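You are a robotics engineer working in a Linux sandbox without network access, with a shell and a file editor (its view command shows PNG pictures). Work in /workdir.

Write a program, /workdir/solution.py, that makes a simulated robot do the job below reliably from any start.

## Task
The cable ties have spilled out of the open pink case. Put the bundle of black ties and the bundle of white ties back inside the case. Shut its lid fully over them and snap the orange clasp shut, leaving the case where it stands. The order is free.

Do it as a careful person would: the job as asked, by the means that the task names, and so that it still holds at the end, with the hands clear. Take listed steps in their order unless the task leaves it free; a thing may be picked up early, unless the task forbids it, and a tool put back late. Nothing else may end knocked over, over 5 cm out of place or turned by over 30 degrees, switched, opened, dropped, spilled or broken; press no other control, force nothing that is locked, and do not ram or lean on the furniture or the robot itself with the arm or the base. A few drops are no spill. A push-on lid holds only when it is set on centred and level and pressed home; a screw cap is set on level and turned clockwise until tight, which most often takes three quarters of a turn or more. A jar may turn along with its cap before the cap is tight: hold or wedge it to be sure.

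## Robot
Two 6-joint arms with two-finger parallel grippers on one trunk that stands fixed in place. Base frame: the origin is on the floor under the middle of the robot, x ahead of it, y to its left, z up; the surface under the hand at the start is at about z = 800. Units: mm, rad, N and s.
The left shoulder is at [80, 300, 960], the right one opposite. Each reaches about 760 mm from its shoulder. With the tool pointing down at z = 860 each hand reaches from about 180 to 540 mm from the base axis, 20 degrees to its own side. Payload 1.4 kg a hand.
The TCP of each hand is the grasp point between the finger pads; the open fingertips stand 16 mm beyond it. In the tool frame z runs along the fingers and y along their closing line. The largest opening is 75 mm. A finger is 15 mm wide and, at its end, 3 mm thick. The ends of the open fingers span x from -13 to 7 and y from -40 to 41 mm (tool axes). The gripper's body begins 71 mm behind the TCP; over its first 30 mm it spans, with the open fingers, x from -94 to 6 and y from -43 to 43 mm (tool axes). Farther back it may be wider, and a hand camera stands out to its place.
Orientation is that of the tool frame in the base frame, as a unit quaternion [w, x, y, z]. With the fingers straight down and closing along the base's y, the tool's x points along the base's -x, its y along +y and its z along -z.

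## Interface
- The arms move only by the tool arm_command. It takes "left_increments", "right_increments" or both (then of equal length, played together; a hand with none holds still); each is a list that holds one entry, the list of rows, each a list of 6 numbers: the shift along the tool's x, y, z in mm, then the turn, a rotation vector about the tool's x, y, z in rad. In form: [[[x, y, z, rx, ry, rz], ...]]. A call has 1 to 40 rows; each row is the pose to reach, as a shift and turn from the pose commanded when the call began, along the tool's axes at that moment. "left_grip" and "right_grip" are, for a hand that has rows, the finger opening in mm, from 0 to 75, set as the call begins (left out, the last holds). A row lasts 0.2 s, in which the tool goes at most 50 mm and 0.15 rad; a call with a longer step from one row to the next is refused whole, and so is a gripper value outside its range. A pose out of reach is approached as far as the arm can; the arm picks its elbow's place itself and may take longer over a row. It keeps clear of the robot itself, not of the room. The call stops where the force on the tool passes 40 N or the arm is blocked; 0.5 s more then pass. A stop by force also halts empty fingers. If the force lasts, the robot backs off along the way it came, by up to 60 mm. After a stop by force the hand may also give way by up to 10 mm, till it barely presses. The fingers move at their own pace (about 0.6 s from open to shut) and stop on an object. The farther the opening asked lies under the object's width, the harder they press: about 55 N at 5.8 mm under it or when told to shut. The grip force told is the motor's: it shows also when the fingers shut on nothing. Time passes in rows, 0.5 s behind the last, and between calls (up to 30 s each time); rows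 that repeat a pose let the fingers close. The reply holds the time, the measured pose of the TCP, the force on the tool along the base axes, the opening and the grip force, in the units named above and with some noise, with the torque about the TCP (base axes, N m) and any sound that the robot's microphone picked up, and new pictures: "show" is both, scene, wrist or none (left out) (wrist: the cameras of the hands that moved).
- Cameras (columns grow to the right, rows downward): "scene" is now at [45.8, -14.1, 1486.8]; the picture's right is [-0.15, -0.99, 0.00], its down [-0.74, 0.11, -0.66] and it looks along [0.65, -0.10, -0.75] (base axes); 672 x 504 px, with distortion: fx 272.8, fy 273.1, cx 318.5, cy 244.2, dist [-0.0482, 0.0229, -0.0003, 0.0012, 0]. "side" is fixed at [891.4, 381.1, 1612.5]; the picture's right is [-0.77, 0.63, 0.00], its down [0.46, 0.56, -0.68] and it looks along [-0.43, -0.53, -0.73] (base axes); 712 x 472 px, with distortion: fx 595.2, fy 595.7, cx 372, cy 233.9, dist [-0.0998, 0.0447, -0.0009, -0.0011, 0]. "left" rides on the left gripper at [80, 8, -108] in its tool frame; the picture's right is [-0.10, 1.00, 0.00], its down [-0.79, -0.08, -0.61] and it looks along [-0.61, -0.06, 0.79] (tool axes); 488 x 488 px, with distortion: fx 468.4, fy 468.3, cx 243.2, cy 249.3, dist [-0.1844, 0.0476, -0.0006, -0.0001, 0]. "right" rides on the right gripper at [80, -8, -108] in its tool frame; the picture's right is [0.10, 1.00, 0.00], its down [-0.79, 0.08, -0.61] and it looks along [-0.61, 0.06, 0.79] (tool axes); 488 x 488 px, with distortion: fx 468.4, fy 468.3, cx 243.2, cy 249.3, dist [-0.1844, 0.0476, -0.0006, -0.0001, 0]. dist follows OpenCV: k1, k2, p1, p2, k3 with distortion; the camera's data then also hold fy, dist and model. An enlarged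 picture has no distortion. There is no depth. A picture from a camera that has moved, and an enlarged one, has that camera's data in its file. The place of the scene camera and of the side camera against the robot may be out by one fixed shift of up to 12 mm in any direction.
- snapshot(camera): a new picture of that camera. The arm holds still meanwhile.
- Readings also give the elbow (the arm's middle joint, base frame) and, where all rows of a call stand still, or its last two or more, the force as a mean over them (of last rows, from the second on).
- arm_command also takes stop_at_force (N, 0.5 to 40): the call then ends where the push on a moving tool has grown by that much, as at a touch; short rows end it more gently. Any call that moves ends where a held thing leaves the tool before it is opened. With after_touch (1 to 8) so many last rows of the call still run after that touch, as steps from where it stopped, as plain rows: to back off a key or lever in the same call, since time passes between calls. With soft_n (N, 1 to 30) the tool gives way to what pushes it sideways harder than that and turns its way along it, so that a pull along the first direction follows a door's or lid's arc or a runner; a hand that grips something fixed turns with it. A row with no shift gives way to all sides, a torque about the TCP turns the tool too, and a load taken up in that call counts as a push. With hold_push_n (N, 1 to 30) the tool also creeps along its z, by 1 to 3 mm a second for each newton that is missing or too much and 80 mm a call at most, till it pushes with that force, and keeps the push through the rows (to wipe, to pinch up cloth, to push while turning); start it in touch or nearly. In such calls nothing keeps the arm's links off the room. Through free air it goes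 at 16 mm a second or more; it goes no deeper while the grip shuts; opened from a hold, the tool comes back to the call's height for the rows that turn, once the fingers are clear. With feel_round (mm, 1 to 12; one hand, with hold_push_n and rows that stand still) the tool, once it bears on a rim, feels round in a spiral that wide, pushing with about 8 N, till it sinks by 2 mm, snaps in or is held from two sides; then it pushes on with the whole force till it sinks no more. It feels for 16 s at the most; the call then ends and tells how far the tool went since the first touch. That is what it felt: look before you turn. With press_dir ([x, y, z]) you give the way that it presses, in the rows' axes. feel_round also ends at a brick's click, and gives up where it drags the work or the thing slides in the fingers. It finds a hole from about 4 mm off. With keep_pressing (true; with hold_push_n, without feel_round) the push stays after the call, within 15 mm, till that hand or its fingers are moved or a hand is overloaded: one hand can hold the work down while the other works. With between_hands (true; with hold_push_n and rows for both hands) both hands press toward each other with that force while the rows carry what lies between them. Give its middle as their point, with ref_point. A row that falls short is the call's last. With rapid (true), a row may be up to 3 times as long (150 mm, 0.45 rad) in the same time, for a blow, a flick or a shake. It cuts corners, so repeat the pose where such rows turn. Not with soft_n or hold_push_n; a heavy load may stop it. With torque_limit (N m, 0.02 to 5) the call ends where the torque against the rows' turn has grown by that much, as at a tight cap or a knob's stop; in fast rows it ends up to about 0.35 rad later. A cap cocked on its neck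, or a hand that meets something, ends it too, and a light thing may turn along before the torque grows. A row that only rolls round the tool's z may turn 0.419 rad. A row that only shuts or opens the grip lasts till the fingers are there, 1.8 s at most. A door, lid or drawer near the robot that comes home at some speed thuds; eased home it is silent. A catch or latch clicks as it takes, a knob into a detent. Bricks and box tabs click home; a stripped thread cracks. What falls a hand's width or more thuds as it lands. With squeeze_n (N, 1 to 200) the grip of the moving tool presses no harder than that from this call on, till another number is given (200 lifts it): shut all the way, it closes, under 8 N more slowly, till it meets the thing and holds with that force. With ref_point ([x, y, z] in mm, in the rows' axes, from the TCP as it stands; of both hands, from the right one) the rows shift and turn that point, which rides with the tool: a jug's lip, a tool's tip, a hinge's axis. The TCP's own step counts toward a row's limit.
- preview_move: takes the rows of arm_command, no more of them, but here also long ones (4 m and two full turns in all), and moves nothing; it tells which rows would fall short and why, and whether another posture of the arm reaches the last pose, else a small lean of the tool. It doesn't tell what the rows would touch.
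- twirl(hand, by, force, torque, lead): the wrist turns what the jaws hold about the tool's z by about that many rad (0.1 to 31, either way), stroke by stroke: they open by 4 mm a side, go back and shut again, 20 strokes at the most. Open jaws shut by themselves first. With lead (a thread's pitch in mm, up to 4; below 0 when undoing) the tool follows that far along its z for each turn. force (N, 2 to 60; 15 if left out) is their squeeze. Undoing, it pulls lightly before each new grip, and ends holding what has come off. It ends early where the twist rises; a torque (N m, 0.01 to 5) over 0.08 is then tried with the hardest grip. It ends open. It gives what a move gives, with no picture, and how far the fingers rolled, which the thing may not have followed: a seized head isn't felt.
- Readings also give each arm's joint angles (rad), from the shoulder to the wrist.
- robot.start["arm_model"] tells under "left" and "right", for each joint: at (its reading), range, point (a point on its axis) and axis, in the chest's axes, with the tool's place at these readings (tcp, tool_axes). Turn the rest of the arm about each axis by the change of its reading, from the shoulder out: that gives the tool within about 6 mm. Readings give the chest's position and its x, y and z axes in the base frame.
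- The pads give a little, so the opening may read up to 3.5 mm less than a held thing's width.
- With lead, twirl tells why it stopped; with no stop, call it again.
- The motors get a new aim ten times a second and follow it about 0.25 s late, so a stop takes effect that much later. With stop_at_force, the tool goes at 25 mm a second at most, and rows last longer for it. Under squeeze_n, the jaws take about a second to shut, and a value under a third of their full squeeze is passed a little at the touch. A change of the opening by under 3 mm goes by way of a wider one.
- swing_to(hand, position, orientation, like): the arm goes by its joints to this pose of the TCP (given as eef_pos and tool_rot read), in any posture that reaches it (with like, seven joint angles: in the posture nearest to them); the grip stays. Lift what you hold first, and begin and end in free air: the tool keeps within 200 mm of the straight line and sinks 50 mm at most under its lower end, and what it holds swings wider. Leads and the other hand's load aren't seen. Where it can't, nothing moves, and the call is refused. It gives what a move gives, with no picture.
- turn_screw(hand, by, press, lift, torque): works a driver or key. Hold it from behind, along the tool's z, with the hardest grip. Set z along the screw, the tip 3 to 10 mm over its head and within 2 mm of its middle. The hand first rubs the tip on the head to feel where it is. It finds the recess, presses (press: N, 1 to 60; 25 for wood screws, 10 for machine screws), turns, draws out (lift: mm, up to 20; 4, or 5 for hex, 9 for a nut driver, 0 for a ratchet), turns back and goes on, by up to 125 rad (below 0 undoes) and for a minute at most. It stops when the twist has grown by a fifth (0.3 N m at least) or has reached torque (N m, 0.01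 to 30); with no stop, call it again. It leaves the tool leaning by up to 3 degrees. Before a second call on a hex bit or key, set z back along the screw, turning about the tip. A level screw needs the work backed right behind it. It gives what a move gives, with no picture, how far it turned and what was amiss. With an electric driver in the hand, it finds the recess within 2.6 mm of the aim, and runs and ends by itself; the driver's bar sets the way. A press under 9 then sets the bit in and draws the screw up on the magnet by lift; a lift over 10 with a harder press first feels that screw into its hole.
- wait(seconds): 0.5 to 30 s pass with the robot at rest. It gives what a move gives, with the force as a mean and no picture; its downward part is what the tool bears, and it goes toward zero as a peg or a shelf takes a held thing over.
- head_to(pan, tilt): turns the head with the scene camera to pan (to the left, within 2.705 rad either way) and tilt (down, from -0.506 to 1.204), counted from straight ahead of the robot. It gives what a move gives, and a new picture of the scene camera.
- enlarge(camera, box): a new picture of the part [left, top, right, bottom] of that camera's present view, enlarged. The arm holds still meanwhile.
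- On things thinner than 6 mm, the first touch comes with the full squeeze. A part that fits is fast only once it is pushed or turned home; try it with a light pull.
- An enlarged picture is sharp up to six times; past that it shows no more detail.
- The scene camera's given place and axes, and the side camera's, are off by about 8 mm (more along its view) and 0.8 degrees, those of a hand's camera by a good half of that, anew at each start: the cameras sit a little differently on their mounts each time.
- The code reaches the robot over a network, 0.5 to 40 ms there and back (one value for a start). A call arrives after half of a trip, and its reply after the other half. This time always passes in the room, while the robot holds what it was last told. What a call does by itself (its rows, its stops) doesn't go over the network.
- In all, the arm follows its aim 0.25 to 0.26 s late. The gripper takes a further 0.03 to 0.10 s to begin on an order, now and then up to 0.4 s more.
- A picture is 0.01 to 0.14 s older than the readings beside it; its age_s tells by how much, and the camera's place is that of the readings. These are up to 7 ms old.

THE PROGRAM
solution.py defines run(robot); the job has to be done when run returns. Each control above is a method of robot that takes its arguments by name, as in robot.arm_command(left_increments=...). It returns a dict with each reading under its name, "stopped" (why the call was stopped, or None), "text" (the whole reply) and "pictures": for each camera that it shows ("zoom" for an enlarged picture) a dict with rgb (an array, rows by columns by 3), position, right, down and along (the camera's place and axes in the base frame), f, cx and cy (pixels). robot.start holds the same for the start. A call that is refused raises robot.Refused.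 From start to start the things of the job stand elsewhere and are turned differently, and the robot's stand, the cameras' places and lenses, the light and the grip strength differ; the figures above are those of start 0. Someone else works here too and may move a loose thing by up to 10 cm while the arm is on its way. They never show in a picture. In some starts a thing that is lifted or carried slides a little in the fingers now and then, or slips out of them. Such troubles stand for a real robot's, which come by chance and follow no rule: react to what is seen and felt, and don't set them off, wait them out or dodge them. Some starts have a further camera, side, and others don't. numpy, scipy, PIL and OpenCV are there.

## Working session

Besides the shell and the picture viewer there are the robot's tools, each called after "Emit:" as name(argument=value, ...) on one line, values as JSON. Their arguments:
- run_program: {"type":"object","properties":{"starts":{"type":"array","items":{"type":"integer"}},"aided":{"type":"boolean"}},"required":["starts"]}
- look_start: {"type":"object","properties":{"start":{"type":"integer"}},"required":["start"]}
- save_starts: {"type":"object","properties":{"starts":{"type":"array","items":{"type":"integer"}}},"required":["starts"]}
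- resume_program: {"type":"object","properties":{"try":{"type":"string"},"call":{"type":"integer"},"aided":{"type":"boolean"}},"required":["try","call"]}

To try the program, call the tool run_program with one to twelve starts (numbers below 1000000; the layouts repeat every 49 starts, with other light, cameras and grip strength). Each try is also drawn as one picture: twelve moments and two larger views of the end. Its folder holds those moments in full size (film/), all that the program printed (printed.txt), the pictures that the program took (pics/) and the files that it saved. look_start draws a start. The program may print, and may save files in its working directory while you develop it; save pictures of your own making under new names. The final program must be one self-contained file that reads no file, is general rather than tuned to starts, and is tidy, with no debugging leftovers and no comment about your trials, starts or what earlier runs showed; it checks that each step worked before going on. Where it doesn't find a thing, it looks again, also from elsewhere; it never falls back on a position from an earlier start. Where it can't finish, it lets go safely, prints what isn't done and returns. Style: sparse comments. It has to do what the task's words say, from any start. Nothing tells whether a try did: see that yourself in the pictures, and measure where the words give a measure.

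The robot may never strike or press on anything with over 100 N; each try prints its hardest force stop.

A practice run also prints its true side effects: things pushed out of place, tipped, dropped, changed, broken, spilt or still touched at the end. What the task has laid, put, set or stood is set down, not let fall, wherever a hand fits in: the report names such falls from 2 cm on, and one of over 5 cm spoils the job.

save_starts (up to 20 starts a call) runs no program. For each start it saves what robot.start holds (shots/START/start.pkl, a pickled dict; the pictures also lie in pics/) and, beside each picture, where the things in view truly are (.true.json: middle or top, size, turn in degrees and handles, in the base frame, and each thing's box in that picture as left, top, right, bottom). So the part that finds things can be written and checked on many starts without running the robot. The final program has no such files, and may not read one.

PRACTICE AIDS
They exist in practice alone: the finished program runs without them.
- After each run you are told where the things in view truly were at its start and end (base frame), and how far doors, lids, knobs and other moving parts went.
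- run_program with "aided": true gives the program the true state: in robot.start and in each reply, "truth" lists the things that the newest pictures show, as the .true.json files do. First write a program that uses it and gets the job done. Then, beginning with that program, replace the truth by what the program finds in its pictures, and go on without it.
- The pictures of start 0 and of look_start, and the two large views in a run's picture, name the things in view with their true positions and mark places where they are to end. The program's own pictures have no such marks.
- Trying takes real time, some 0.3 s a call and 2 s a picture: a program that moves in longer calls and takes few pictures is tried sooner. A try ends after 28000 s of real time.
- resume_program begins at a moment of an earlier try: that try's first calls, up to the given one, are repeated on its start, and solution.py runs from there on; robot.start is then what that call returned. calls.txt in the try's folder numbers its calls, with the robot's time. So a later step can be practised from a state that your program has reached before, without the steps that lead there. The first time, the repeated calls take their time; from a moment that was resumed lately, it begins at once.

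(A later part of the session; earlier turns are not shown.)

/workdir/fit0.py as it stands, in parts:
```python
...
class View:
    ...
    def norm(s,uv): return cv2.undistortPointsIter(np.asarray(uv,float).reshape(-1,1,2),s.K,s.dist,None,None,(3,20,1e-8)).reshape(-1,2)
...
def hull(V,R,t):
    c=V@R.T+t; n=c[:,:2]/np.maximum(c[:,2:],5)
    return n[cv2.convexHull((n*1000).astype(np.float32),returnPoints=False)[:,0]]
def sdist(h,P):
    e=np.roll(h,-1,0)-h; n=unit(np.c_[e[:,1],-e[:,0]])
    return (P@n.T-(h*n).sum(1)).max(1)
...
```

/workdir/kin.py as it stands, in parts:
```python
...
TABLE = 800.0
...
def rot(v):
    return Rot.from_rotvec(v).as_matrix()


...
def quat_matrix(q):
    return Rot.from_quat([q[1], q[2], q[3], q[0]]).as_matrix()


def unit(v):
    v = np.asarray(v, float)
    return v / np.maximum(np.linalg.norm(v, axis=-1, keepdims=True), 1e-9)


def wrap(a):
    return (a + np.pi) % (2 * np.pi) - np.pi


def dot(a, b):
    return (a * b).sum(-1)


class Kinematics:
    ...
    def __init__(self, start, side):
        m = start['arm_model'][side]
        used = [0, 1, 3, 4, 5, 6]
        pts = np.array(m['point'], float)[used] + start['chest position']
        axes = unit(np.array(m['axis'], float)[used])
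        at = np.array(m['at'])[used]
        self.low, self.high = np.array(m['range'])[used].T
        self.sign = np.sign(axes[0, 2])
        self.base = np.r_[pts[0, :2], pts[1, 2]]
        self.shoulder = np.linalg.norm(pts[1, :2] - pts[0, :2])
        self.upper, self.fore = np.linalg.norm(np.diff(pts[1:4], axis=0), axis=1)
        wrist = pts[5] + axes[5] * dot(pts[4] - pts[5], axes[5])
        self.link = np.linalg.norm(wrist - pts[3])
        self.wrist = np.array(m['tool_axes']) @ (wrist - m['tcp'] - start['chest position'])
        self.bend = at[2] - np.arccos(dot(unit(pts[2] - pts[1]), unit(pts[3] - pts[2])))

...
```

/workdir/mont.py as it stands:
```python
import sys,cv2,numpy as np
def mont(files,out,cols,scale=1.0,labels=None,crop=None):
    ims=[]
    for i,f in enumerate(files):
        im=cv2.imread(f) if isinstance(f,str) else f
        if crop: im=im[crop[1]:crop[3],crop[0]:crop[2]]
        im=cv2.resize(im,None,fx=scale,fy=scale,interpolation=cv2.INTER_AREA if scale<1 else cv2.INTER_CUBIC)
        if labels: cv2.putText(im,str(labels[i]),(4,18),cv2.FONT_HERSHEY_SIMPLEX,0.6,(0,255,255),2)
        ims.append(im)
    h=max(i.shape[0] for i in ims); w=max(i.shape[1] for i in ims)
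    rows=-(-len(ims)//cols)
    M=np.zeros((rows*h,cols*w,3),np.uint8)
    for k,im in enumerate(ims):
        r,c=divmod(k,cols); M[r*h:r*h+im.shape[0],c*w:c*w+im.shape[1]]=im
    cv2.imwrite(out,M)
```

View /workdir/v/a.png

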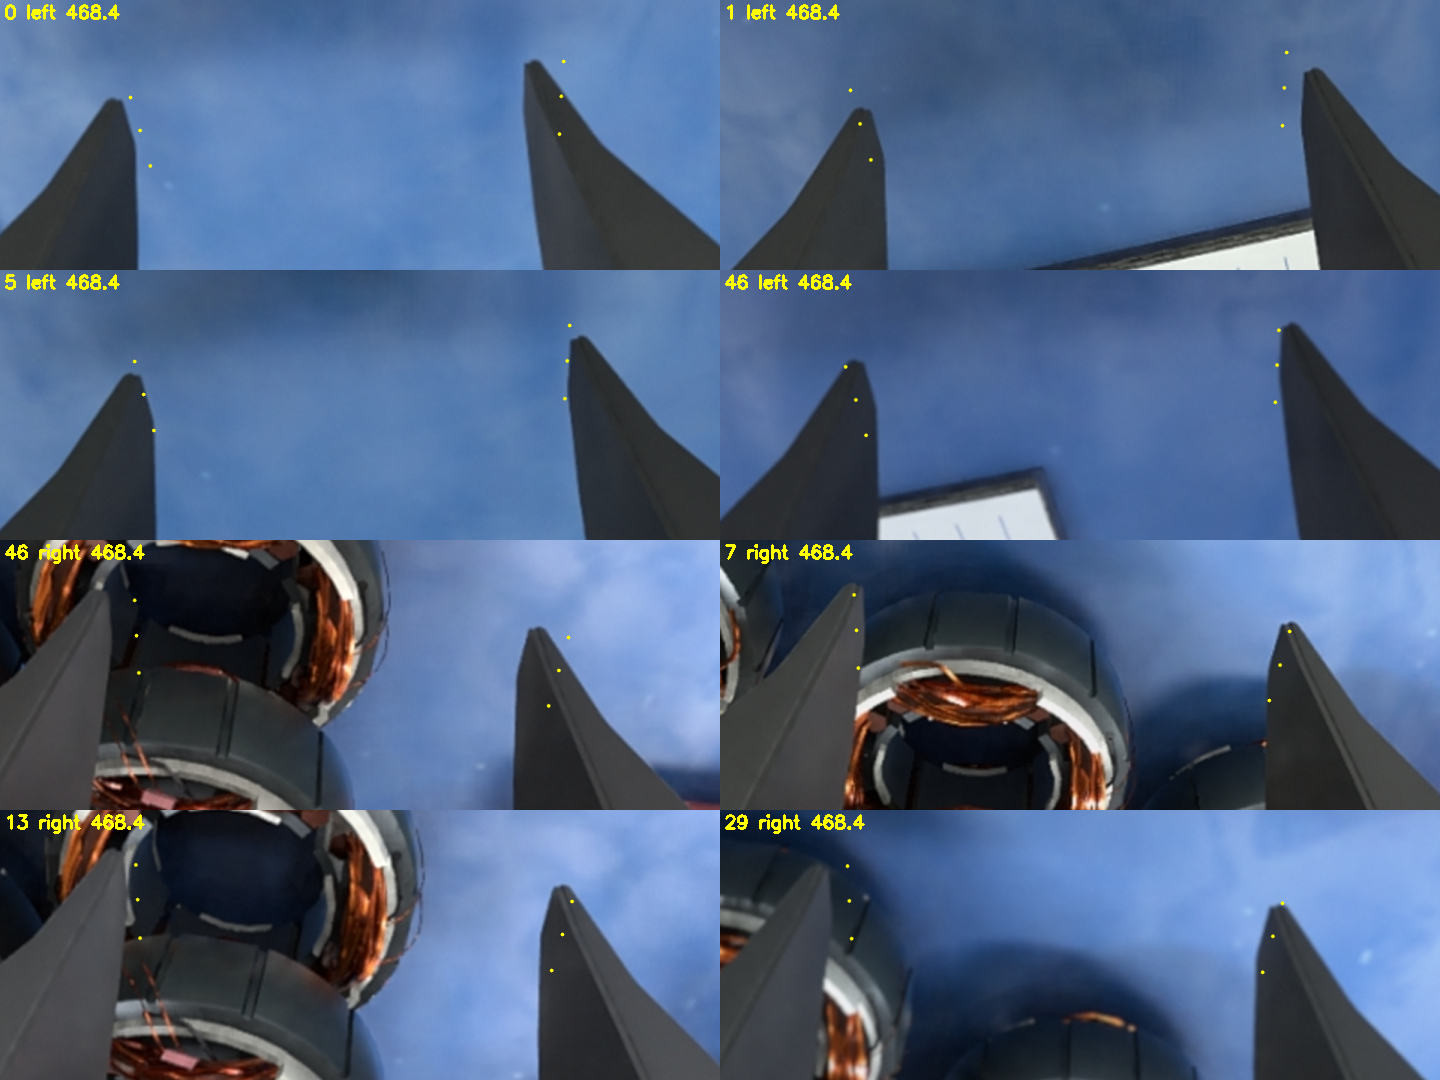

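```bash
cd /workdir; cat > fit1.py <<'E'
from fit0 import *
import os
np.set_printoptions(suppress=True,linewidth=200)
def finger_edges(rgb):
    im=cv2.GaussianBlur(rgb.astype(np.float32),(0,0),0.7)
    r,g,b=im[...,0],im[...,1],im[...,2]; tot=r+g+b+15
    chroma=np.abs(r-b)
    m=cv2.morphologyEx(((chroma/tot<0.1)&(tot<400)).astype(np.uint8),cv2.MORPH_OPEN,np.ones((3,3),np.uint8))
    other=chroma/tot>0.14
    cs=[c[:,0] for c in cv2.findContours(m,cv2.RETR_LIST,cv2.CHAIN_APPROX_NONE)[0] if len(c)>200]
    P=np.concatenate(cs); P=P[(P[:,1]>150)&(P[:,1]<290)]
    sm=cv2.GaussianBlur(m.astype(np.float32),(0,0),1.5)
    n=-unit(np.stack([cv2.Sobel(sm,-1,1,0)[P[:,1],P[:,0]],cv2.Sobel(sm,-1,0,1)[P[:,1],P[:,0]]],-1))
    t=np.arange(-4,4.1,0.5)
    S=(P[:,None]+n[:,None]*t[:,None]).astype(np.float32)
    g=lambda a:cv2.remap(a.astype(np.float32),S[...,0],S[...,1],cv2.INTER_LINEAR)
    ok=(g(other)[:,-2:].min(1)>.5)
    v=g(np.maximum(r,b)); w=np.maximum(np.diff(v,axis=1),0)**2
    off=(w*(t[1:]-.25)).sum(1)/(w.sum(1)+1e-6)
    return (P+n*off[:,None])[ok]
def fingers(d,gap):
    x0,t0,t1,xa,xb,y0=d
    V=np.array([(x0,0,16),(x0,t0,16),(xa,0,16),(x0,t1,-30),(xb,0,-30),(x0,0,-30)],float)+[0,gap/2+y0,0]
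    return [V,V*[1,-1,1]]
def fres(D,d,x):
    R=(rot(x[:3])@D['mR']).T; t=-R@(D['mp']+x[3:])
    return np.min([sdist(hull(V,R,t),D['E']) for V in fingers(d,D['gap'])],0)*468
def prep(pic,o,h):
    v=View(pic); P=np.array(o[h+'_eef_pos']);Q=quat_matrix(o[h+'_tool_rot'])
    return dict(v=v,mp=Q.T@(v.p-P),mR=Q.T@v.R,gap=o[h+'_finger_gap'],A=v.norm(finger_edges(v.rgb)),x=np.zeros(6))
def select(D,d):
    R=(rot(D['x'][:3])@D['mR']).T; t=-R@(D['mp']+D['x'][3:])
    tips=np.array([V[0] for V in fingers(d,D['gap'])])@R.T+t; tips=tips[:,:2]/tips[:,2:]
    D['E']=D['A'][np.linalg.norm(D['A'][:,None]-tips,axis=2).min(1)<0.11]
def fitm(D,d,scales):
    for sc in scales:
        select(D,d)
        D['x']=least_squares(lambda x:np.r_[fres(D,d,x)/sc,x[:3]/.006,x[3:]/5],D['x'],loss='cauchy',x_scale=[.01]*3+[3]*3,max_nfev=20).x
    D['r']=np.median(np.abs(fres(D,d,D['x'])))
if __name__=='__main__':
    data=[]
    for s in os.listdir('shots'):
        st=pickle.load(open(f'shots/{s}/start.pkl','rb'))
        D=prep(st['pictures']['left'],st,'left'); D['s']=s; data.append(D)
    d=np.array([7,2.5,11,-6,-35,0.])
    for it in range(5):
        for D in data: fitm(D,d,(8,3,1) if it==0 else (1,))
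        X=np.array([D['x'] for D in data]); print('mean',X.mean(0).round(3),'sd',X.std(0).round(3),np.median([D['r'] for D in data]))
        def f(y):
            return np.r_[np.concatenate([fres(D,np.r_[y[:5],0],D['x']+np.r_[0,0,0,y[5],0,0]) for D in data]),(X[:,3].mean()+y[5])*30]
        y=least_squares(f,np.r_[d[:5],0],loss='cauchy',max_nfev=8).x; d=np.r_[y[:5],0]; print(d.round(2))
        for D in data: D['x'][3]+=y[5]
    print(np.sort([D['r'] for D in data]).round(2),[len(D['E']) for D in data])
    print({D['s']:D['x'][3:].round(1) for D in data if D['s'] in('4','24','46')})
E
time python3 fit1.py
```

```text
mean [ 0.002  0.007 -0.002 -0.432 -0.472 -1.113] sd [ 0.033  0.035  0.021  5.98   4.208 10.516] 0.1946746573254394
[  8.05   2.59  10.91  -3.24 -44.24   0.  ]
mean [ 0.004  0.017 -0.006 -0.502 -0.278 -3.167] sd [ 0.04   0.054  0.048  6.389  7.549 14.591] 0.11348891759341473
[  8.12   2.65  10.89  -2.82 -44.82   0.  ]
mean [ 0.006  0.019 -0.003 -0.519  0.419 -4.024] sd [ 0.044  0.06   0.037  6.48   7.39  18.287] 0.09325183129758946
[  8.47   2.67  10.87  -2.36 -44.45   0.  ]
mean [ 0.005  0.019 -0.004  0.145  0.119 -4.858] sd [ 0.044  0.06   0.039  7.07   7.148 21.314] 0.0945632306032349
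[  8.29   2.68  10.86  -2.48 -44.47   0.  ]
mean [ 0.006  0.017 -0.004  0.526  0.195 -5.417] sd [ 0.04   0.056  0.042  7.527  7.734 23.26 ] 0.09667576271327738
[  7.69   2.69  10.86  -3.09 -44.79   0.  ]
[0.04 0.05 0.05 0.05 0.06 0.07 0.07 0.07 0.07 0.07 0.07 0.08 0.08 0.08 0.08 0.08 0.08 0.08 0.08 0.08 0.09 0.09 0.09 0.09 0.09 0.1  0.1  0.1  0.1  0.1  0.1  0.1  0.11 0.11 0.11 0.11 0.11 0.12 0.15
 0.18 0.19 0.21 0.25 0.27 0.44 0.53 0.95 1.07 1.21 2.24 2.84 8.4 ] [187, 169, 99, 157, 168, 140, 145, 129, 106, 173, 111, 102, 89, 168, 186, 129, 130, 82, 90, 174, 144, 93, 112, 177, 91, 172, 108, 178, 90, 192, 178, 163, 151, 122, 90, 100, 131, 179, 87, 160, 93, 143, 137, 72, 173, 121, 132, 89, 191, 176, 214, 175]
{'46': array([ 2.7, -1.4, -3.9]), '24': array([-4.4, -3.5, -0.3]), '4': array([ 2.9,  2.5, -3. ])}
real	0m23.866s
user	0m25.231s
sys	0m0.598s
```

```bash
cd /workdir; cat > t6.py <<'E'
from fit0 import *
import os,json,glob
np.set_printoptions(suppress=True,linewidth=200)
S={k:[] for k in('tab','wtab','fing','pink','blk','wht','book','org')}
ims=[]
for s in sorted(map(int,os.listdir('shots'))):
    st=pickle.load(open(f'shots/{s}/start.pkl','rb'))
    a=st['pictures']['scene']['rgb'].astype(float); w=st['pictures']['left']['rgb'].astype(float)
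    def tab(a):
        m=(a[...,2]-a[...,0])/(a.sum(-1)+15)>.08; return np.median(a[m],0)
    S['tab'].append(tab(a)); S['wtab'].append(tab(w)); S['fing'].append(np.median(w[330:380,40:90].reshape(-1,3),0))
    for t in json.load(open(f'shots/{s}/pics/000_scene.true.json'))['things']:
        if 'box' not in t: continue
        b=t['box']; p=a[b[1]:b[3],b[0]:b[2]].reshape(-1,3)
        if len(p)<20: continue
        if t['name']=='pink case': S['pink'].append(np.median(p[p[:,0]>p[:,2]],0))
        if t['name'].startswith('black c'): S['blk'].append(p[np.argsort(p.sum(1))[:15]].mean(0))
        if t['name'].startswith('white c'): S['wht'].append(p[np.argsort(-p.sum(1))[:15]].mean(0))
        if t['name'].startswith('orange'): S['org'].append(p[np.argsort(p[:,2]-p[:,0])[:10]].mean(0))
    ims.append(st['pictures']['left']['rgb'][...,::-1].copy())
for k,v in S.items():
    if not v: continue
    v=np.array(v); t=v.sum(1)+15
    print(k,'sum',np.percentile(t,[0,10,50,90,100]).round(),'b-r',np.percentile((v[:,2]-v[:,0])/t,[0,10,50,90,100]).round(2),'g-b',np.percentile((v[:,1]-v[:,2])/t,[0,10,50,90,100]).round(2),'r-g',np.percentile((v[:,0]-v[:,1])/t,[0,10,50,90,100]).round(2))
mont(ims,'v/a.png',13,0.28)
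E
python3 t6.py
```

```text
tab sum [282. 302. 338. 372. 426.] b-r [0.18 0.22 0.24 0.26 0.29] g-b [-0.18 -0.16 -0.14 -0.13 -0.05] r-g [-0.14 -0.11 -0.1  -0.09 -0.07]
wtab sum [274. 287. 326. 369. 464.] b-r [0.16 0.2  0.23 0.26 0.27] g-b [-0.17 -0.16 -0.14 -0.12 -0.09] r-g [-0.12 -0.1  -0.09 -0.08 -0.06]
fing sum [104. 118. 152. 172. 220.] b-r [0.   0.01 0.06 0.1  0.11] g-b [-0.07 -0.06 -0.03 -0.    0.01] r-g [-0.05 -0.04 -0.03 -0.01  0.01]
pink sum [264. 306. 412. 473. 541.] b-r [-0.21 -0.19 -0.16 -0.13 -0.1 ] g-b [-0.05 -0.03 -0.01  0.    0.01] r-g [0.14 0.15 0.17 0.19 0.21]
blk sum [ 51.  72.  86. 116. 148.] b-r [-0.    0.02  0.07  0.11  0.16] g-b [-0.1  -0.07 -0.04 -0.01  0.02] r-g [-0.07 -0.04 -0.03 -0.01  0.01]
wht sum [532. 586. 672. 737. 777.] b-r [-0.02 -0.01  0.01  0.03  0.03] g-b [-0.01 -0.01 -0.    0.01  0.01] r-g [-0.03 -0.02 -0.01  0.    0.02]
org sum [346. 367. 422. 496. 561.] b-r [-0.38 -0.35 -0.29 -0.2  -0.11] g-b [0.01 0.05 0.12 0.14 0.16] r-g [0.1  0.13 0.18 0.2  0.23]
```

View /workdir/v/a.png

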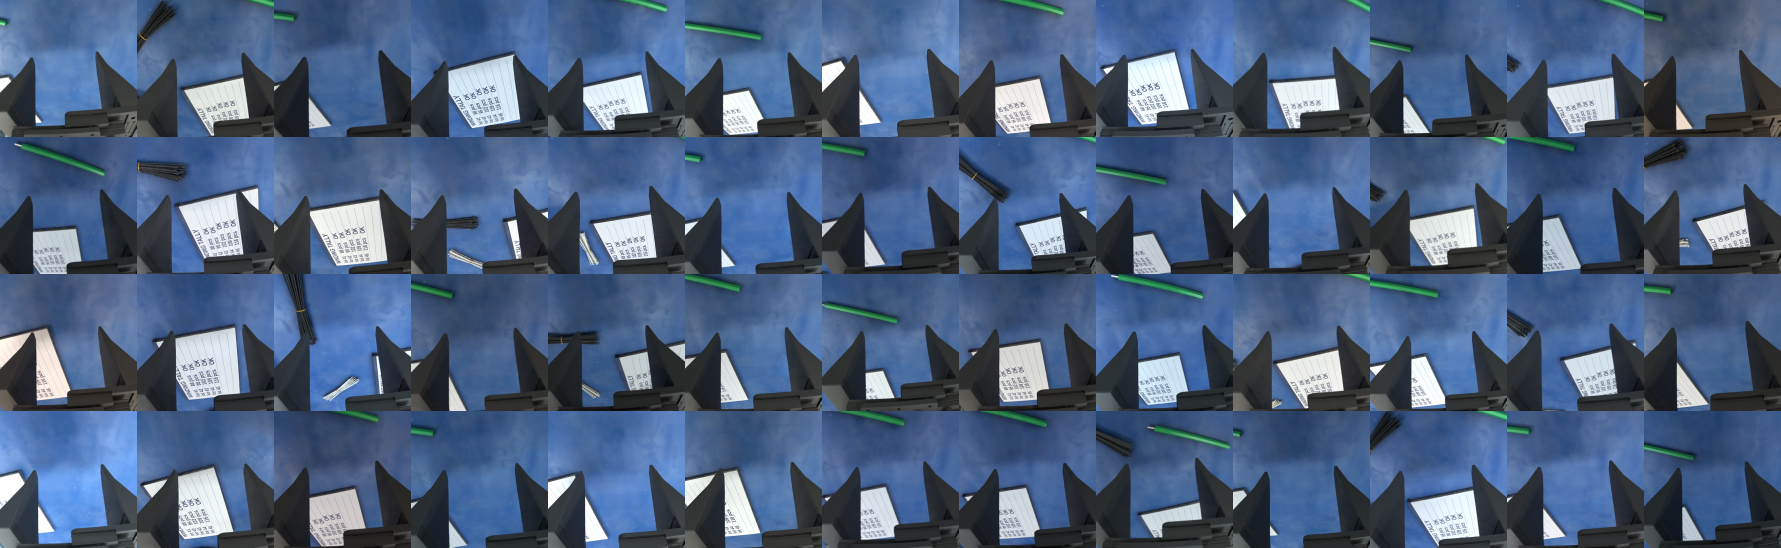

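```bash
cd /workdir; cat > vision.py <<'E'
import copy
import cv2
import numpy as np
from kin import *


def solve(residual, sigma, scales, steps=6):
    """Robust Gauss-Newton for offsets from zero, with priors sigma; each scale narrows what counts as an inlier."""
    sigma = np.asarray(sigma, float)
    free = np.flatnonzero(sigma > 0)
    x = np.zeros(len(sigma))
    nudge = np.minimum(sigma, 1.0) * 0.01
    for scale in scales:
        for _ in range(steps):
            r = residual(x)
            J = np.stack([(residual(x + nudge[i] * (np.arange(len(x)) == i)) - r) / nudge[i] for i in free], 1)
            w = 1 / (1 + (r / scale) ** 2) ** 2 / scale ** 2
            H = J.T @ (J * w[:, None]) + np.diag(sigma[free] ** -2)
            step = -np.linalg.solve(H, J.T @ (w * r) + x[free] / sigma[free] ** 2)
            x[free] += step
            if np.abs(J @ step).mean() < 0.03 * scale:
                break
    return x


def sample(image, uv):
    uv = uv.astype(np.float32)
    return cv2.remap(image.astype(np.float32), uv[..., 0], uv[..., 1], cv2.INTER_LINEAR)


def ramp(v, low, high):
    return np.clip((v - low) / (high - low), 0, 1)


class View:
    """A picture with its camera, and its pixels sorted by colour."""

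    def __init__(self, pic):
        self.rgb = cv2.GaussianBlur(pic['rgb'].astype(np.float32), (0, 0), 0.7)
        self.size = np.array(self.rgb.shape[1::-1])
        self.p = np.array(pic['position'], float)
        self.R = Rot.from_matrix(np.array([pic['right'], pic['down'], pic['along']], float).T).as_matrix()
        self.K = np.array([[pic['f'], 0, pic['cx']], [0, pic.get('fy', pic['f']), pic['cy']], [0, 0, 1]])
        self.dist = np.array(pic.get('dist', np.zeros(5)), float)
        self.hidden = np.zeros(self.rgb.shape[:2], np.uint8)
        r, g, b = np.moveaxis(self.rgb, -1, 0)
        total = r + g + b + 15
        self.blueness, self.redness, self.yellowness = (b - r) / total, (r - g) / total, (g - b) / total
        self.blue = (self.blueness > 0.125) & (b > g)
        self.warm = (self.redness > 0.06) & (self.blueness < -0.02) & (r > 50)
        self.orange = self.warm & (self.yellowness > 0.08)
        self.light = total / (np.median(total[self.blue]) if self.blue.sum() > 500 else 330)

    def moved(self, turn, shift):
        other = copy.copy(self)
        other.R, other.p = turn @ self.R, self.p + shift
        return other

    def flat(self, uv):
        uv = np.asarray(uv, float).reshape(-1, 1, 2)
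        if not len(uv):
            return np.zeros((0, 2))
        return cv2.undistortPointsIter(uv, self.K, self.dist, None, None, (3, 20, 1e-8)).reshape(-1, 2)

    def pixels(self, points):
        c = (np.asarray(points, float) - self.p) @ self.R
        n = c[..., :2] / np.maximum(c[..., 2:], 1.0)
        r2 = np.minimum(dot(n, n), 1.0 if self.dist[0] < -0.12 else 4.0)[..., None]
        k1, k2, p1, p2, k3 = self.dist
        n = n * (1 + r2 * (k1 + r2 * (k2 + r2 * k3)) + 2 * (n @ [p2, p1])[..., None]) + r2 * [p2, p1]
        return np.clip(n * self.K[[0, 1], [0, 1]] + self.K[:2, 2], -9000, 9000)

    def on_plane(self, uv, z):
        n = self.flat(uv)
        rays = np.c_[n, np.ones(len(n))] @ self.R.T
        return self.p + rays * ((z - self.p[2]) / np.minimum(rays[:, 2:], -0.05))

    def hide(self, solids, grow=9):
        mask = np.zeros_like(self.hidden)
        for v in solids:
            cv2.fillConvexPoly(mask, cv2.convexHull(self.pixels(v).astype(np.int32)), 1)
        self.hidden = self.hidden | cv2.dilate(mask, np.ones((grow, grow), np.uint8))


def outline(view, inside, outside, channel):
    """Sub-pixel points where the one mask borders on the other."""
    mask = cv2.morphologyEx(inside.astype(np.uint8), cv2.MORPH_OPEN, np.ones((3, 3), np.uint8))
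    rings = [c[:, 0] for c in cv2.findContours(mask, cv2.RETR_LIST, cv2.CHAIN_APPROX_NONE)[0] if len(c) > 60]
    if not rings:
        return np.zeros((0, 2))
    uv = np.concatenate(rings)
    uv = uv[::max(2, len(uv) // 900)]
    soft = cv2.GaussianBlur(mask.astype(np.float32), (0, 0), 1.5)
    normal = -unit(np.stack([cv2.Sobel(soft, -1, *d)[uv[:, 1], uv[:, 0]] for d in ((1, 0), (0, 1))], -1))
    t = np.arange(-4, 4.1, 0.5)
    across = uv[:, None] + normal[:, None] * t[:, None]
    good = (sample(outside, across)[:, -2:].min(1) > 0.5) & (sample(mask, across)[:, 0] > 0.5)
    good &= view.hidden[uv[:, 1], uv[:, 0]] == 0
    drop = np.maximum(-np.diff(sample(channel, across), axis=1), 0) ** 2
    offset = drop @ (t[1:] - 0.25) / (drop.sum(1) + 1e-6)
    return view.flat((uv + normal * offset[:, None])[good])


def outside_by(solids, R, t, points):
    """Signed distance of picture points from the joint silhouette of convex solids."""
    best = np.full(len(points), np.inf)
    for v in solids:
        c = v @ R.T + t
        n = c[:, :2] / np.maximum(c[:, 2:], 5)
        hull = n[cv2.convexHull((n * 1000).astype(np.float32), returnPoints=False)[:, 0]]
        edge = np.roll(hull, -1, 0) - hull
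        normal = unit(edge[:, ::-1] * [1, -1])
        best = np.minimum(best, (points @ normal.T - dot(hull, normal)).max(1))
    return best


def block(xs, ys, zs):
    return np.array([(x, y, z) for x in xs for y in ys for z in zs], float)


def slab(half_x, half_y, zs, radius, bevels):
    a = np.linspace(0, np.pi / 2, 4)
    layers = ((zs[0], bevels[0]), (zs[0] + bevels[0], 0), (zs[1] - bevels[1], 0), (zs[1], bevels[1]))
    return np.concatenate([np.c_[sx * (half_x - radius + (radius - inset) * np.cos(a)),
                                 sy * (half_y - radius + (radius - inset) * np.sin(a)), z + 0 * a]
                           for z, inset in layers for sx in (-1, 1) for sy in (-1, 1)])


class Case:
    """The case's own frame: origin on the table under its middle, x toward the clasp, y toward the lid's hinge."""
    HINGE = np.array([0.0, 58.0, 36.0])
    PIVOT = np.array([98.0, 0.0, 16.0])
    LID_OPEN, CLASP_OPEN = np.radians([110, 70])
    BODY = [slab(95, 55, (0, 36), 12, (4.7, 1.3)), block((-64, -36), (56, 60), (34, 38)),
            block((36, 64), (56, 60), (34, 38))]
    LID = [slab(96.5, 56.5, (36.4, 44.6), 3.4, (1.7, 1.7)), block((-17.5, 17.5), (-68.5, -50), (38.6, 43.4)),
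           block((90, 103.6), (-14.8, 14.8), (37.4, 42.1))]
    CLASP = [block((96, 100), (-16, 16), (14, 18)), block((98, 108), (-12.7, 12.7), (18.8, 19.6)),
             block((105.5, 108.1), (-12.7, 12.7), (19.6, 47.3)), block((98.8, 108.1), (-12.7, 12.7), (43.4, 47.3))]

    def __init__(self, xy, yaw, lid=LID_OPEN, clasp=CLASP_OPEN):
        self.p, self.yaw, self.lid, self.clasp = np.array([xy[0], xy[1], TABLE]), yaw, lid, clasp
        self.R = rot([0, 0, yaw])

    def changed(self, x):
        return Case(self.p[:2] + x[:2], self.yaw + x[2], self.lid + x[3], self.clasp + x[4])

    def world(self, v):
        return np.asarray(v, float) @ self.R.T + self.p

    def local(self, v):
        return (v - self.p) @ self.R

    def on_lid(self, v, angle=None):
        turn = rot([-(self.lid if angle is None else angle), 0, 0])
        return self.world((np.asarray(v, float) - self.HINGE) @ turn.T + self.HINGE)

    def on_clasp(self, v, angle=None):
        turn = rot([0, self.clasp if angle is None else angle, 0])
        return self.world((np.asarray(v, float) - self.PIVOT) @ turn.T + self.PIVOT)

    def pink(self):
        return [self.world(v) for v in self.BODY] + [self.on_lid(v) for v in self.LID]

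    def orange(self):
        return [self.on_clasp(v) for v in self.CLASP]


def fit_case(view, case, camera, loose, scales=(12, 4, 1.2)):
    """Fits the case's outline. camera: how far its turn and place may be off; loose: likewise the case's place,
    turn, lid and clasp. Gives the corrected view, the case, and the length (mm) and share of outline that agrees."""
    r, g, b = np.moveaxis(view.rgb, -1, 0)
    rim = outline(view, view.warm, view.blue, r - b)
    seam = outline(view, view.orange, view.warm & ~view.orange, g - b)
    distance = np.linalg.norm(case.p - view.p)

    def residual(x):
        seen, c = view.moved(rot(x[:3]), x[3:6]), case.changed(x[6:])
        R, t = seen.R.T, -seen.R.T @ seen.p
        clasp = outside_by(c.orange(), R, t, np.r_[rim, seam])
        return distance * np.r_[np.minimum(outside_by(c.pink(), R, t, rim), clasp[:len(rim)]), clasp[len(rim):]]

    near = np.abs(residual(np.zeros(11))) < 6 * scales[0]
    rim, seam = rim[near[:len(rim)]], seam[near[len(rim):]]
    if len(rim) < 30:
        return view, case, 0, 0.0
    x = solve(residual, [camera[0]] * 3 + [camera[1]] * 3 + [loose[0], *loose], scales)
    miss = np.abs(residual(x))[:len(rim)]
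    agree = miss < 1.5
    length = 4 * len(np.unique(np.floor(rim[agree] * distance / 4), axis=0))
    return view.moved(rot(x[:3]), x[3:6]), case.changed(x[6:]), length, agree.sum() / max(1, (miss < 25).sum())


def guess_cases(view, lids):
    """Rough poses of the case, best first, from the largest pink patch."""
    pink = view.warm & (view.yellowness < 0.04) & (view.light > 0.45)
    pink = cv2.morphologyEx(pink.astype(np.uint8), cv2.MORPH_OPEN, np.ones((5, 5), np.uint8))
    count, labels, stats, _ = cv2.connectedComponentsWithStats(cv2.dilate(pink, np.ones((11, 11), np.uint8)))
    if count < 2:
        return []
    patch = (labels == 1 + np.argmax(stats[1:, 4])) & (pink > 0)
    middle = view.on_plane(np.argwhere(patch).mean(0)[::-1], TABLE + 40)[0]
    clasp = cv2.morphologyEx(view.orange.astype(np.uint8), cv2.MORPH_OPEN, np.ones((3, 3), np.uint8)) > 0

    def drawn(solids):
        blank = copy.copy(view)
        blank.hidden = np.zeros_like(view.hidden)
        blank.hide(solids, 1)
        return (blank.hidden > 0) & (view.hidden == 0)

    found = []
    for lid in lids:
        for yaw in np.radians(np.arange(0, 360, 10)):
            case = Case(middle, yaw, lid)
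            for _ in range(2):
                mask = drawn(case.pink())
                if mask.any():
                    shift = middle - view.on_plane(np.argwhere(mask).mean(0)[::-1], TABLE + 40)[0]
                    case = Case(case.p + shift, yaw, lid)
            mask = drawn(case.pink())
            reach = drawn([case.world(block((90, 135), (-25, 25), (0, 45)))])
            found.append(((mask & patch).sum() / (mask | patch).sum() + 0.05 * ((reach & clasp).sum() > 15), case))
    return [c for score, c in sorted(found, key=lambda f: -f[0]) if score > 0.4]


FINGER_RIM = np.array([(7.7, 6.5, -5), (7.7, 2.7, 16), (7.7, 0, 16), (-3, 0, 16), (-21, 0, -4)])


def fingertips(view, tcp, R, gap):
    """Where the two fingertips show in a hand camera's picture; None if they do not stand out."""
    grad = np.stack([cv2.Sobel(view.rgb, -1, 1, 0), cv2.Sobel(view.rgb, -1, 0, 1)], -1) / 8
    shifts = np.stack(np.meshgrid(np.arange(-45, 46.0), np.arange(-45, 46.0)), -1)
    found = []
    for side in (-1, 1):
        corners = view.pixels(tcp + ((FINGER_RIM + [0, gap / 2, 0]) * [1, side, 1]) @ R.T)
        score, count = 0, 0
        for a, b in zip(corners, corners[1:]):
            normal = unit((b - a)[::-1] * [1, -1])
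            strength = np.tanh(np.linalg.norm(grad @ normal, axis=-1) / 25)
            strength -= 0.5 * np.tanh(np.linalg.norm(grad @ unit(b - a), axis=-1) / 25)
            for uv in np.linspace(a, b, int(np.linalg.norm(b - a) / 2) + 3)[1:-1]:
                score, count = score + sample(strength, shifts + uv), count + 1
        fine = cv2.resize(score / count, None, fx=5, fy=5, interpolation=cv2.INTER_CUBIC)
        if fine.max() < 0.3:
            return None
        found.append(corners[2] + (np.array(np.unravel_index(fine.argmax(), fine.shape))[::-1] - 2) / 5 - 45)
    return view.flat(found)


def mount_error(view, tcp, R, gap):
    """Turn and shift, in tool axes, that put a hand camera where its own fingertips say it is."""
    seen = fingertips(view, tcp, R, gap)
    if seen is None:
        return None
    tips = (FINGER_RIM[2] + [0, gap / 2, 0]) * [[1, -1, 1], [1, 1, 1]]

    def residual(x):
        c = (tips - R.T @ (view.p - tcp) - x[3:]) @ rot(x[:3]) @ R.T @ view.R
        return ((c[:, :2] / c[:, 2:] - seen) * view.K[0, 0]).ravel()

    x = solve(residual, [0.005] * 3 + [4] * 3, (40, 5, 0.6))
    return x if np.abs(residual(x)).max() < 1.5 and np.abs(x[3:]).max() < 14 else None


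class Bundle:
    HALF, HEIGHT = 69.5, 12.0

    def __init__(self, p, yaw, score=1.0):
        self.p, self.yaw, self.score = np.array(p, float), yaw, score
        self.axis = np.array([np.cos(yaw), np.sin(yaw), 0])

    def points(self, n=7):
        return self.p + np.linspace(-self.HALF, self.HALF, n)[:, None] * self.axis


def bundle_kernel(yaw, cell):
    g = np.arange(-round(88 / cell), round(88 / cell) + 1) * cell
    x, y = np.meshgrid(g, g)
    s, t = np.abs(x * np.cos(yaw) + y * np.sin(yaw)), np.abs(y * np.cos(yaw) - x * np.sin(yaw))
    out = np.maximum(t - (5.0 + 7.5 * s / Bundle.HALF), s - Bundle.HALF)
    inner, ring = ramp(out, 1, -1), ramp(out, 1, 5) * ramp(out, 14, 10)
    return (inner / inner.sum() - ring / ring.sum()).astype(np.float32) / 2


def find_bundle(view, colour, centre, radius, z=TABLE + 6, allowed=None):
    """The best match for a bundle of that colour lying level at height z within radius of centre."""
    grey = ramp(view.blueness, 0.19, 0.11) * ramp(np.abs(view.redness), 0.11, 0.07) * ramp(view.yellowness, 0.2, 0.1)
    like = grey * (ramp(view.light, 0.75, 0.5) if colour == 'black' else ramp(view.light, 0.85, 1.15))
    evidence = (2 * like - 1) * (view.hidden == 0)

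    def match(middle, reach, cell, yaws, allowed=None):
        n, rim = int(reach / cell), round(88 / cell)
        g = np.arange(-n - rim, n + rim + 1) * cell
        grid = np.stack([*np.meshgrid(g + middle[0], g + middle[1]), np.full((len(g),) * 2, z)], -1)
        blur = 0.4 * cell * view.K[0, 0] / np.linalg.norm(np.r_[middle[:2], z] - view.p)
        top = sample(cv2.GaussianBlur(evidence, (0, 0), blur), view.pixels(grid))
        grid = grid[rim:-rim, rim:-rim]
        scores = np.stack([cv2.matchTemplate(top, bundle_kernel(a, cell), cv2.TM_CCORR) for a in yaws])
        if allowed:
            scores[:, ~allowed(grid)] = -1
        k, i, j = np.unravel_index(scores.argmax(), scores.shape)
        return Bundle(grid[i, j], yaws[k], scores.max())

    rough = match(centre, radius, 3.0, np.radians(np.arange(0, 180, 6)), allowed)
    return match(rough.p, 9, 1.0, rough.yaw + np.radians(np.arange(-6, 6.1, 1)))
E
cat > t7.py <<'E'
from vision import *
import os,json,pickle,time,glob
np.set_printoptions(suppress=True,linewidth=200)
X=[]
for s in sorted(map(int,os.listdir('shots'))):
    st=pickle.load(open(f'shots/{s}/start.pkl','rb'))
    T={}
    for f in glob.glob(f'shots/{s}/pics/*.true.json'):
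        for t in json.load(open(f))['things']: T[t['name']]=t
    t0=time.time()
    v=View(st['pictures']['scene'])
    G=guess_cases(v,[Case.LID_OPEN]); t1=time.time()
    res=[fit_case(v,g,(0.012,9),(30,.3,.1,.1),(15,5,2)) for g in G[:3]]
    v2,c,ln,sh=max(res,key=lambda r:r[2]*r[3]); t2=time.time()
    tc=T['pink case']; off=c.p[:2]-tc['centre'][:2]
    out=f"{s} {off.round(0)} {np.degrees(wrap(c.yaw-np.radians(tc['yaw']))):.1f} lid {np.degrees(c.lid):.0f} len {ln} {sh:.2f}"
    v2.hide(c.pink(),3)
    for col in('black','white'):
        b=find_bundle(v2,col,[520,30],330,allowed=lambda g:(g[...,0]>240)&(g[...,0]<800)); tb=T[col+' cable tie bundle']
        out+=f" | {(b.p[:2]-tb['centre'][:2]-off).round(0)} {np.degrees(wrap(2*(b.yaw-np.radians(tb['yaw'])))/2):.0f} s{b.score:.2f}"
    for h in('left','right'):
        x=mount_error(View(st['pictures'][h]),np.array(st[h+'_eef_pos']),quat_matrix(st[h+'_tool_rot']),st[h+'_finger_gap'])
        out+=' '+str(None if x is None else x[3:].round(0))
        if x is not None: X.append(x)
    print(out)
print(t1-t0,t2-t1,time.time()-t2,np.mean(X,0).round(3),np.std(X,0).round(3))
E
python3 t7.py
```

```text
0 [-8.  3.] -0.0 lid 110 len 360 0.90 | [-6. -0.] -1 s0.79 | [1. 1.] 0 s0.91 None None
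1 [-1. -1.] -0.4 lid 109 len 344 0.88 | [-3. -2.] -1 s0.79 | [ 97. 175.] -86 s0.57 [ 4. -3.  1.] None
2 [ 6. -5.] 0.4 lid 109 len 368 0.91 | [-7. -3.] 1 s0.84 | [-1. -1.] 0 s0.86 None None
3 [9. 8.] 0.4 lid 110 len 516 0.96 | [-2. -5.] -1 s0.68 | [3. 3.] -1 s0.89 None None
4 [ 6. -7.] -0.2 lid 110 len 540 0.91 | [-0.  0.] 0 s0.83 | [ 4. -3.] -1 s0.87 None None
5 [-1. -6.] -0.6 lid 109 len 472 0.94 | [1. 1.] 0 s0.83 | [-0. -1.] 0 s0.92 [ 3. -0.  1.] None
6 [-13.  -0.] 0.1 lid 109 len 440 0.97 | [ 1. -2.] 0 s0.88 | [ 1. -1.] 0 s0.90 None None
7 [10. -4.] 0.1 lid 110 len 604 0.92 | [-1. -2.] 0 s0.79 | [-3.  1.] 0 s0.89 None None
8 [ 2. -5.] 0.7 lid 110 len 460 0.94 | [-3. -0.] 1 s0.83 | [1. 1.] 0 s0.91 None None
9 [ 4. -3.] -0.3 lid 109 len 600 0.93 | [-2.  1.] -1 s0.79 | [ 1. -2.] -1 s0.83 None None
10 [2. 9.] 0.2 lid 110 len 492 0.89 | [-1. -4.] 0 s0.68 | [ 1. -1.] 0 s0.88 None None
11 [ 12. -15.] 0.1 lid 109 len 604 0.95 | [-3. -2.] -1 s0.63 | [ 1. -3.] 0 s0.87 [ 4. -3.  1.] None
12 [-2.  5.] 0.2 lid 109 len 436 0.98 | [ 1. -0.] 1 s0.87 | [ 3. -1.] 0 s0.92 None None
13 [-7. -2.] -0.6 lid 109 len 376 0.90 | [ 0. -0.] 0 s0.70 | [ 0. -0.] 0 s0.85 None None
14 [-14.  12.] -0.3 lid 111 len 684 0.95 | [3. 2.] 0 s0.86 | [3. 1.] -1 s0.86 [2. 2. 1.] None
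15 [ -9. -14.] -0.4 lid 109 len 624 0.95 | [0. 2.] 0 s0.81 | [ 1. -0.] -1 s0.85 None None
16 [-22.   1.] 0.0 lid 111 len 436 0.91 | [-2. -3.] -1 s0.79 | [1. 1.] 1 s0.89 None None
17 [-4. 13.] 0.7 lid 109 len 400 0.97 | [-0. -1.] 0 s0.64 | [ 3. -1.] 0 s0.89 None [-0. -0.  0.]
19 [-5. 14.] 0.2 lid 109 len 360 0.94 | [-0. -5.] 1 s0.74 | [-2.  0.] 0 s0.84 None [-2. -1. -1.]
20 [-7. 14.] 0.7 lid 109 len 412 0.97 | [-1. -8.] 1 s0.74 | [ 1. -5.] 1 s0.87 None None
21 [-11.  -8.] 0.6 lid 110 len 604 0.92 | [-3. -1.] -1 s0.76 | [-4.  2.] 0 s0.88 None None
22 [ 5. -7.] -0.1 lid 109 len 496 0.95 | [-4.  1.] 0 s0.73 | [-3. -1.] 0 s0.87 None [2. 1. 2.]
23 [-11.  10.] 0.1 lid 110 len 528 0.97 | [-3.  0.] 0 s0.85 | [ 1. -2.] 0 s0.85 None None
24 [2. 9.] 0.8 lid 109 len 448 0.96 | [-3. -1.] 1 s0.91 | [-1.  5.] 2 s0.61 None None
25 [ 7. -9.] 0.5 lid 110 len 504 0.96 | [-0. -1.] -1 s0.74 | [-0. -3.] 0 s0.80 None None
26 [ 6. -1.] -1.1 lid 110 len 544 0.97 | [3. 4.] -2 s0.87 | [4. 3.] -1 s0.85 [-2.  2. -3.] None
27 [ 15. -12.] 0.2 lid 108 len 612 0.98 | [-2. -2.] 0 s0.81 | [ 4. -1.] -1 s0.89 None None
28 [-11.  11.] 0.2 lid 109 len 740 0.99 | [-1. -2.] 0 s0.81 | [2. 0.] 2 s0.77 None None
29 [-3.  9.] -0.2 lid 109 len 676 0.98 | [-1. -2.] 0 s0.71 | [ 1. -2.] 1 s0.69 None None
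30 [-2. -1.] -0.5 lid 109 len 416 0.94 | [-1.  2.] 0 s0.85 | [1. 1.] 0 s0.87 [ 3. -1.  1.] None
31 [-4. 27.] 1.5 lid 110 len 520 0.97 | [-9. -3.] 1 s0.82 | [-2.  3.] 2 s0.88 None None
32 [-8.  2.] 0.0 lid 110 len 556 1.00 | [-0.  0.] 0 s0.89 | [-0.  0.] 1 s0.66 None [ 0. -0.  3.]
33 [-10.  -2.] 0.6 lid 110 len 436 0.92 | [-2. -2.] 0 s0.71 | [2. 2.] 0 s0.84 None [3. 2. 2.]
34 [-1.  8.] -0.6 lid 111 len 568 0.92 | [-2. -0.] 1 s0.78 | [ 1. -2.] -1 s0.80 None None
35 [9. 3.] -0.2 lid 109 len 504 0.92 | [-0. -0.] 0 s0.77 | [-1. -0.] 0 s0.87 None None
36 [-7.  1.] 0.5 lid 110 len 516 0.93 | [-4. -2.] 1 s0.89 | [ 0. -1.] 0 s0.86 [ 2. -3.  0.] None
37 [-11. -16.] -1.3 lid 110 len 396 0.98 | [3. 4.] 0 s0.76 | [ 4. -0.] -1 s0.89 None None
38 [-15.  -4.] -1.4 lid 108 len 400 0.93 | [ 4. -1.] -1 s0.71 | [-1. -2.] -1 s0.82 None None
39 [-1.  4.] 0.0 lid 110 len 304 0.84 | [-2.  2.] 0 s0.77 | [5. 1.] -1 s0.87 None None
40 [14.  3.] -0.8 lid 111 len 292 0.88 | [-0. -1.] -1 s0.77 | [ 1. -4.] -1 s0.81 None None
41 [15.  6.] 0.0 lid 110 len 440 0.99 | [-3. -4.] 1 s0.85 | [-1.  1.] 0 s0.83 None None
42 [2. 1.] -0.4 lid 110 len 496 0.94 | [-1. -3.] 0 s0.83 | [ 3. -2.] -1 s0.83 None None
43 [ 2. 29.] 0.5 lid 110 len 428 0.97 | [-9. -7.] 1 s0.75 | [ 1. -1.] 1 s0.73 None None
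44 [-7. 10.] 0.3 lid 111 len 400 0.93 | [1. 0.] -1 s0.73 | [ 1. -1.] 0 s0.80 None [ 1. -2.  2.]
45 [-10.  -7.] -0.9 lid 110 len 588 0.94 | [-2.  3.] 0 s0.84 | [-0.  4.] -1 s0.90 None None
46 [8. 1.] 0.4 lid 109 len 568 0.95 | [-2. -4.] 0 s0.81 | [ 1. -1.] 0 s0.90 None None
47 [-17. -14.] -1.2 lid 110 len 692 1.00 | [ 4. -0.] -1 s0.78 | [ 4. -3.] 0 s0.68 None None
48 [10.  2.] 0.0 lid 111 len 608 0.94 | [-2. -2.] -1 s0.86 | [2. 2.] -1 s0.85 None None
49 [-7.  2.] -0.0 lid 110 len 368 0.84 | [-5.  1.] 0 s0.75 | [ 1. -0.] 0 s0.92 None None
50 [-22.   0.] -0.7 lid 109 len 424 0.90 | [-1. -0.] -1 s0.84 | [-89. 153.] -84 s0.57 None [ 0. -1. -2.]
51 [  4. -11.] -0.4 lid 109 len 292 0.86 | [-4.  1.] 0 s0.77 | [2. 1.] -1 s0.89 [-2. -1.  2.] None
67 [11.  4.] 0.2 lid 105 len 380 0.90 | [-6.  1.] 0 s0.67 | [-3.  2.] 0 s0.91 None None
0.3355283737182617 0.49505186080932617 1.0725443363189697 [ 0.     0.     0.     1.174 -0.431  0.598] [0.001 0.    0.001 2.052 1.673 1.418]
```

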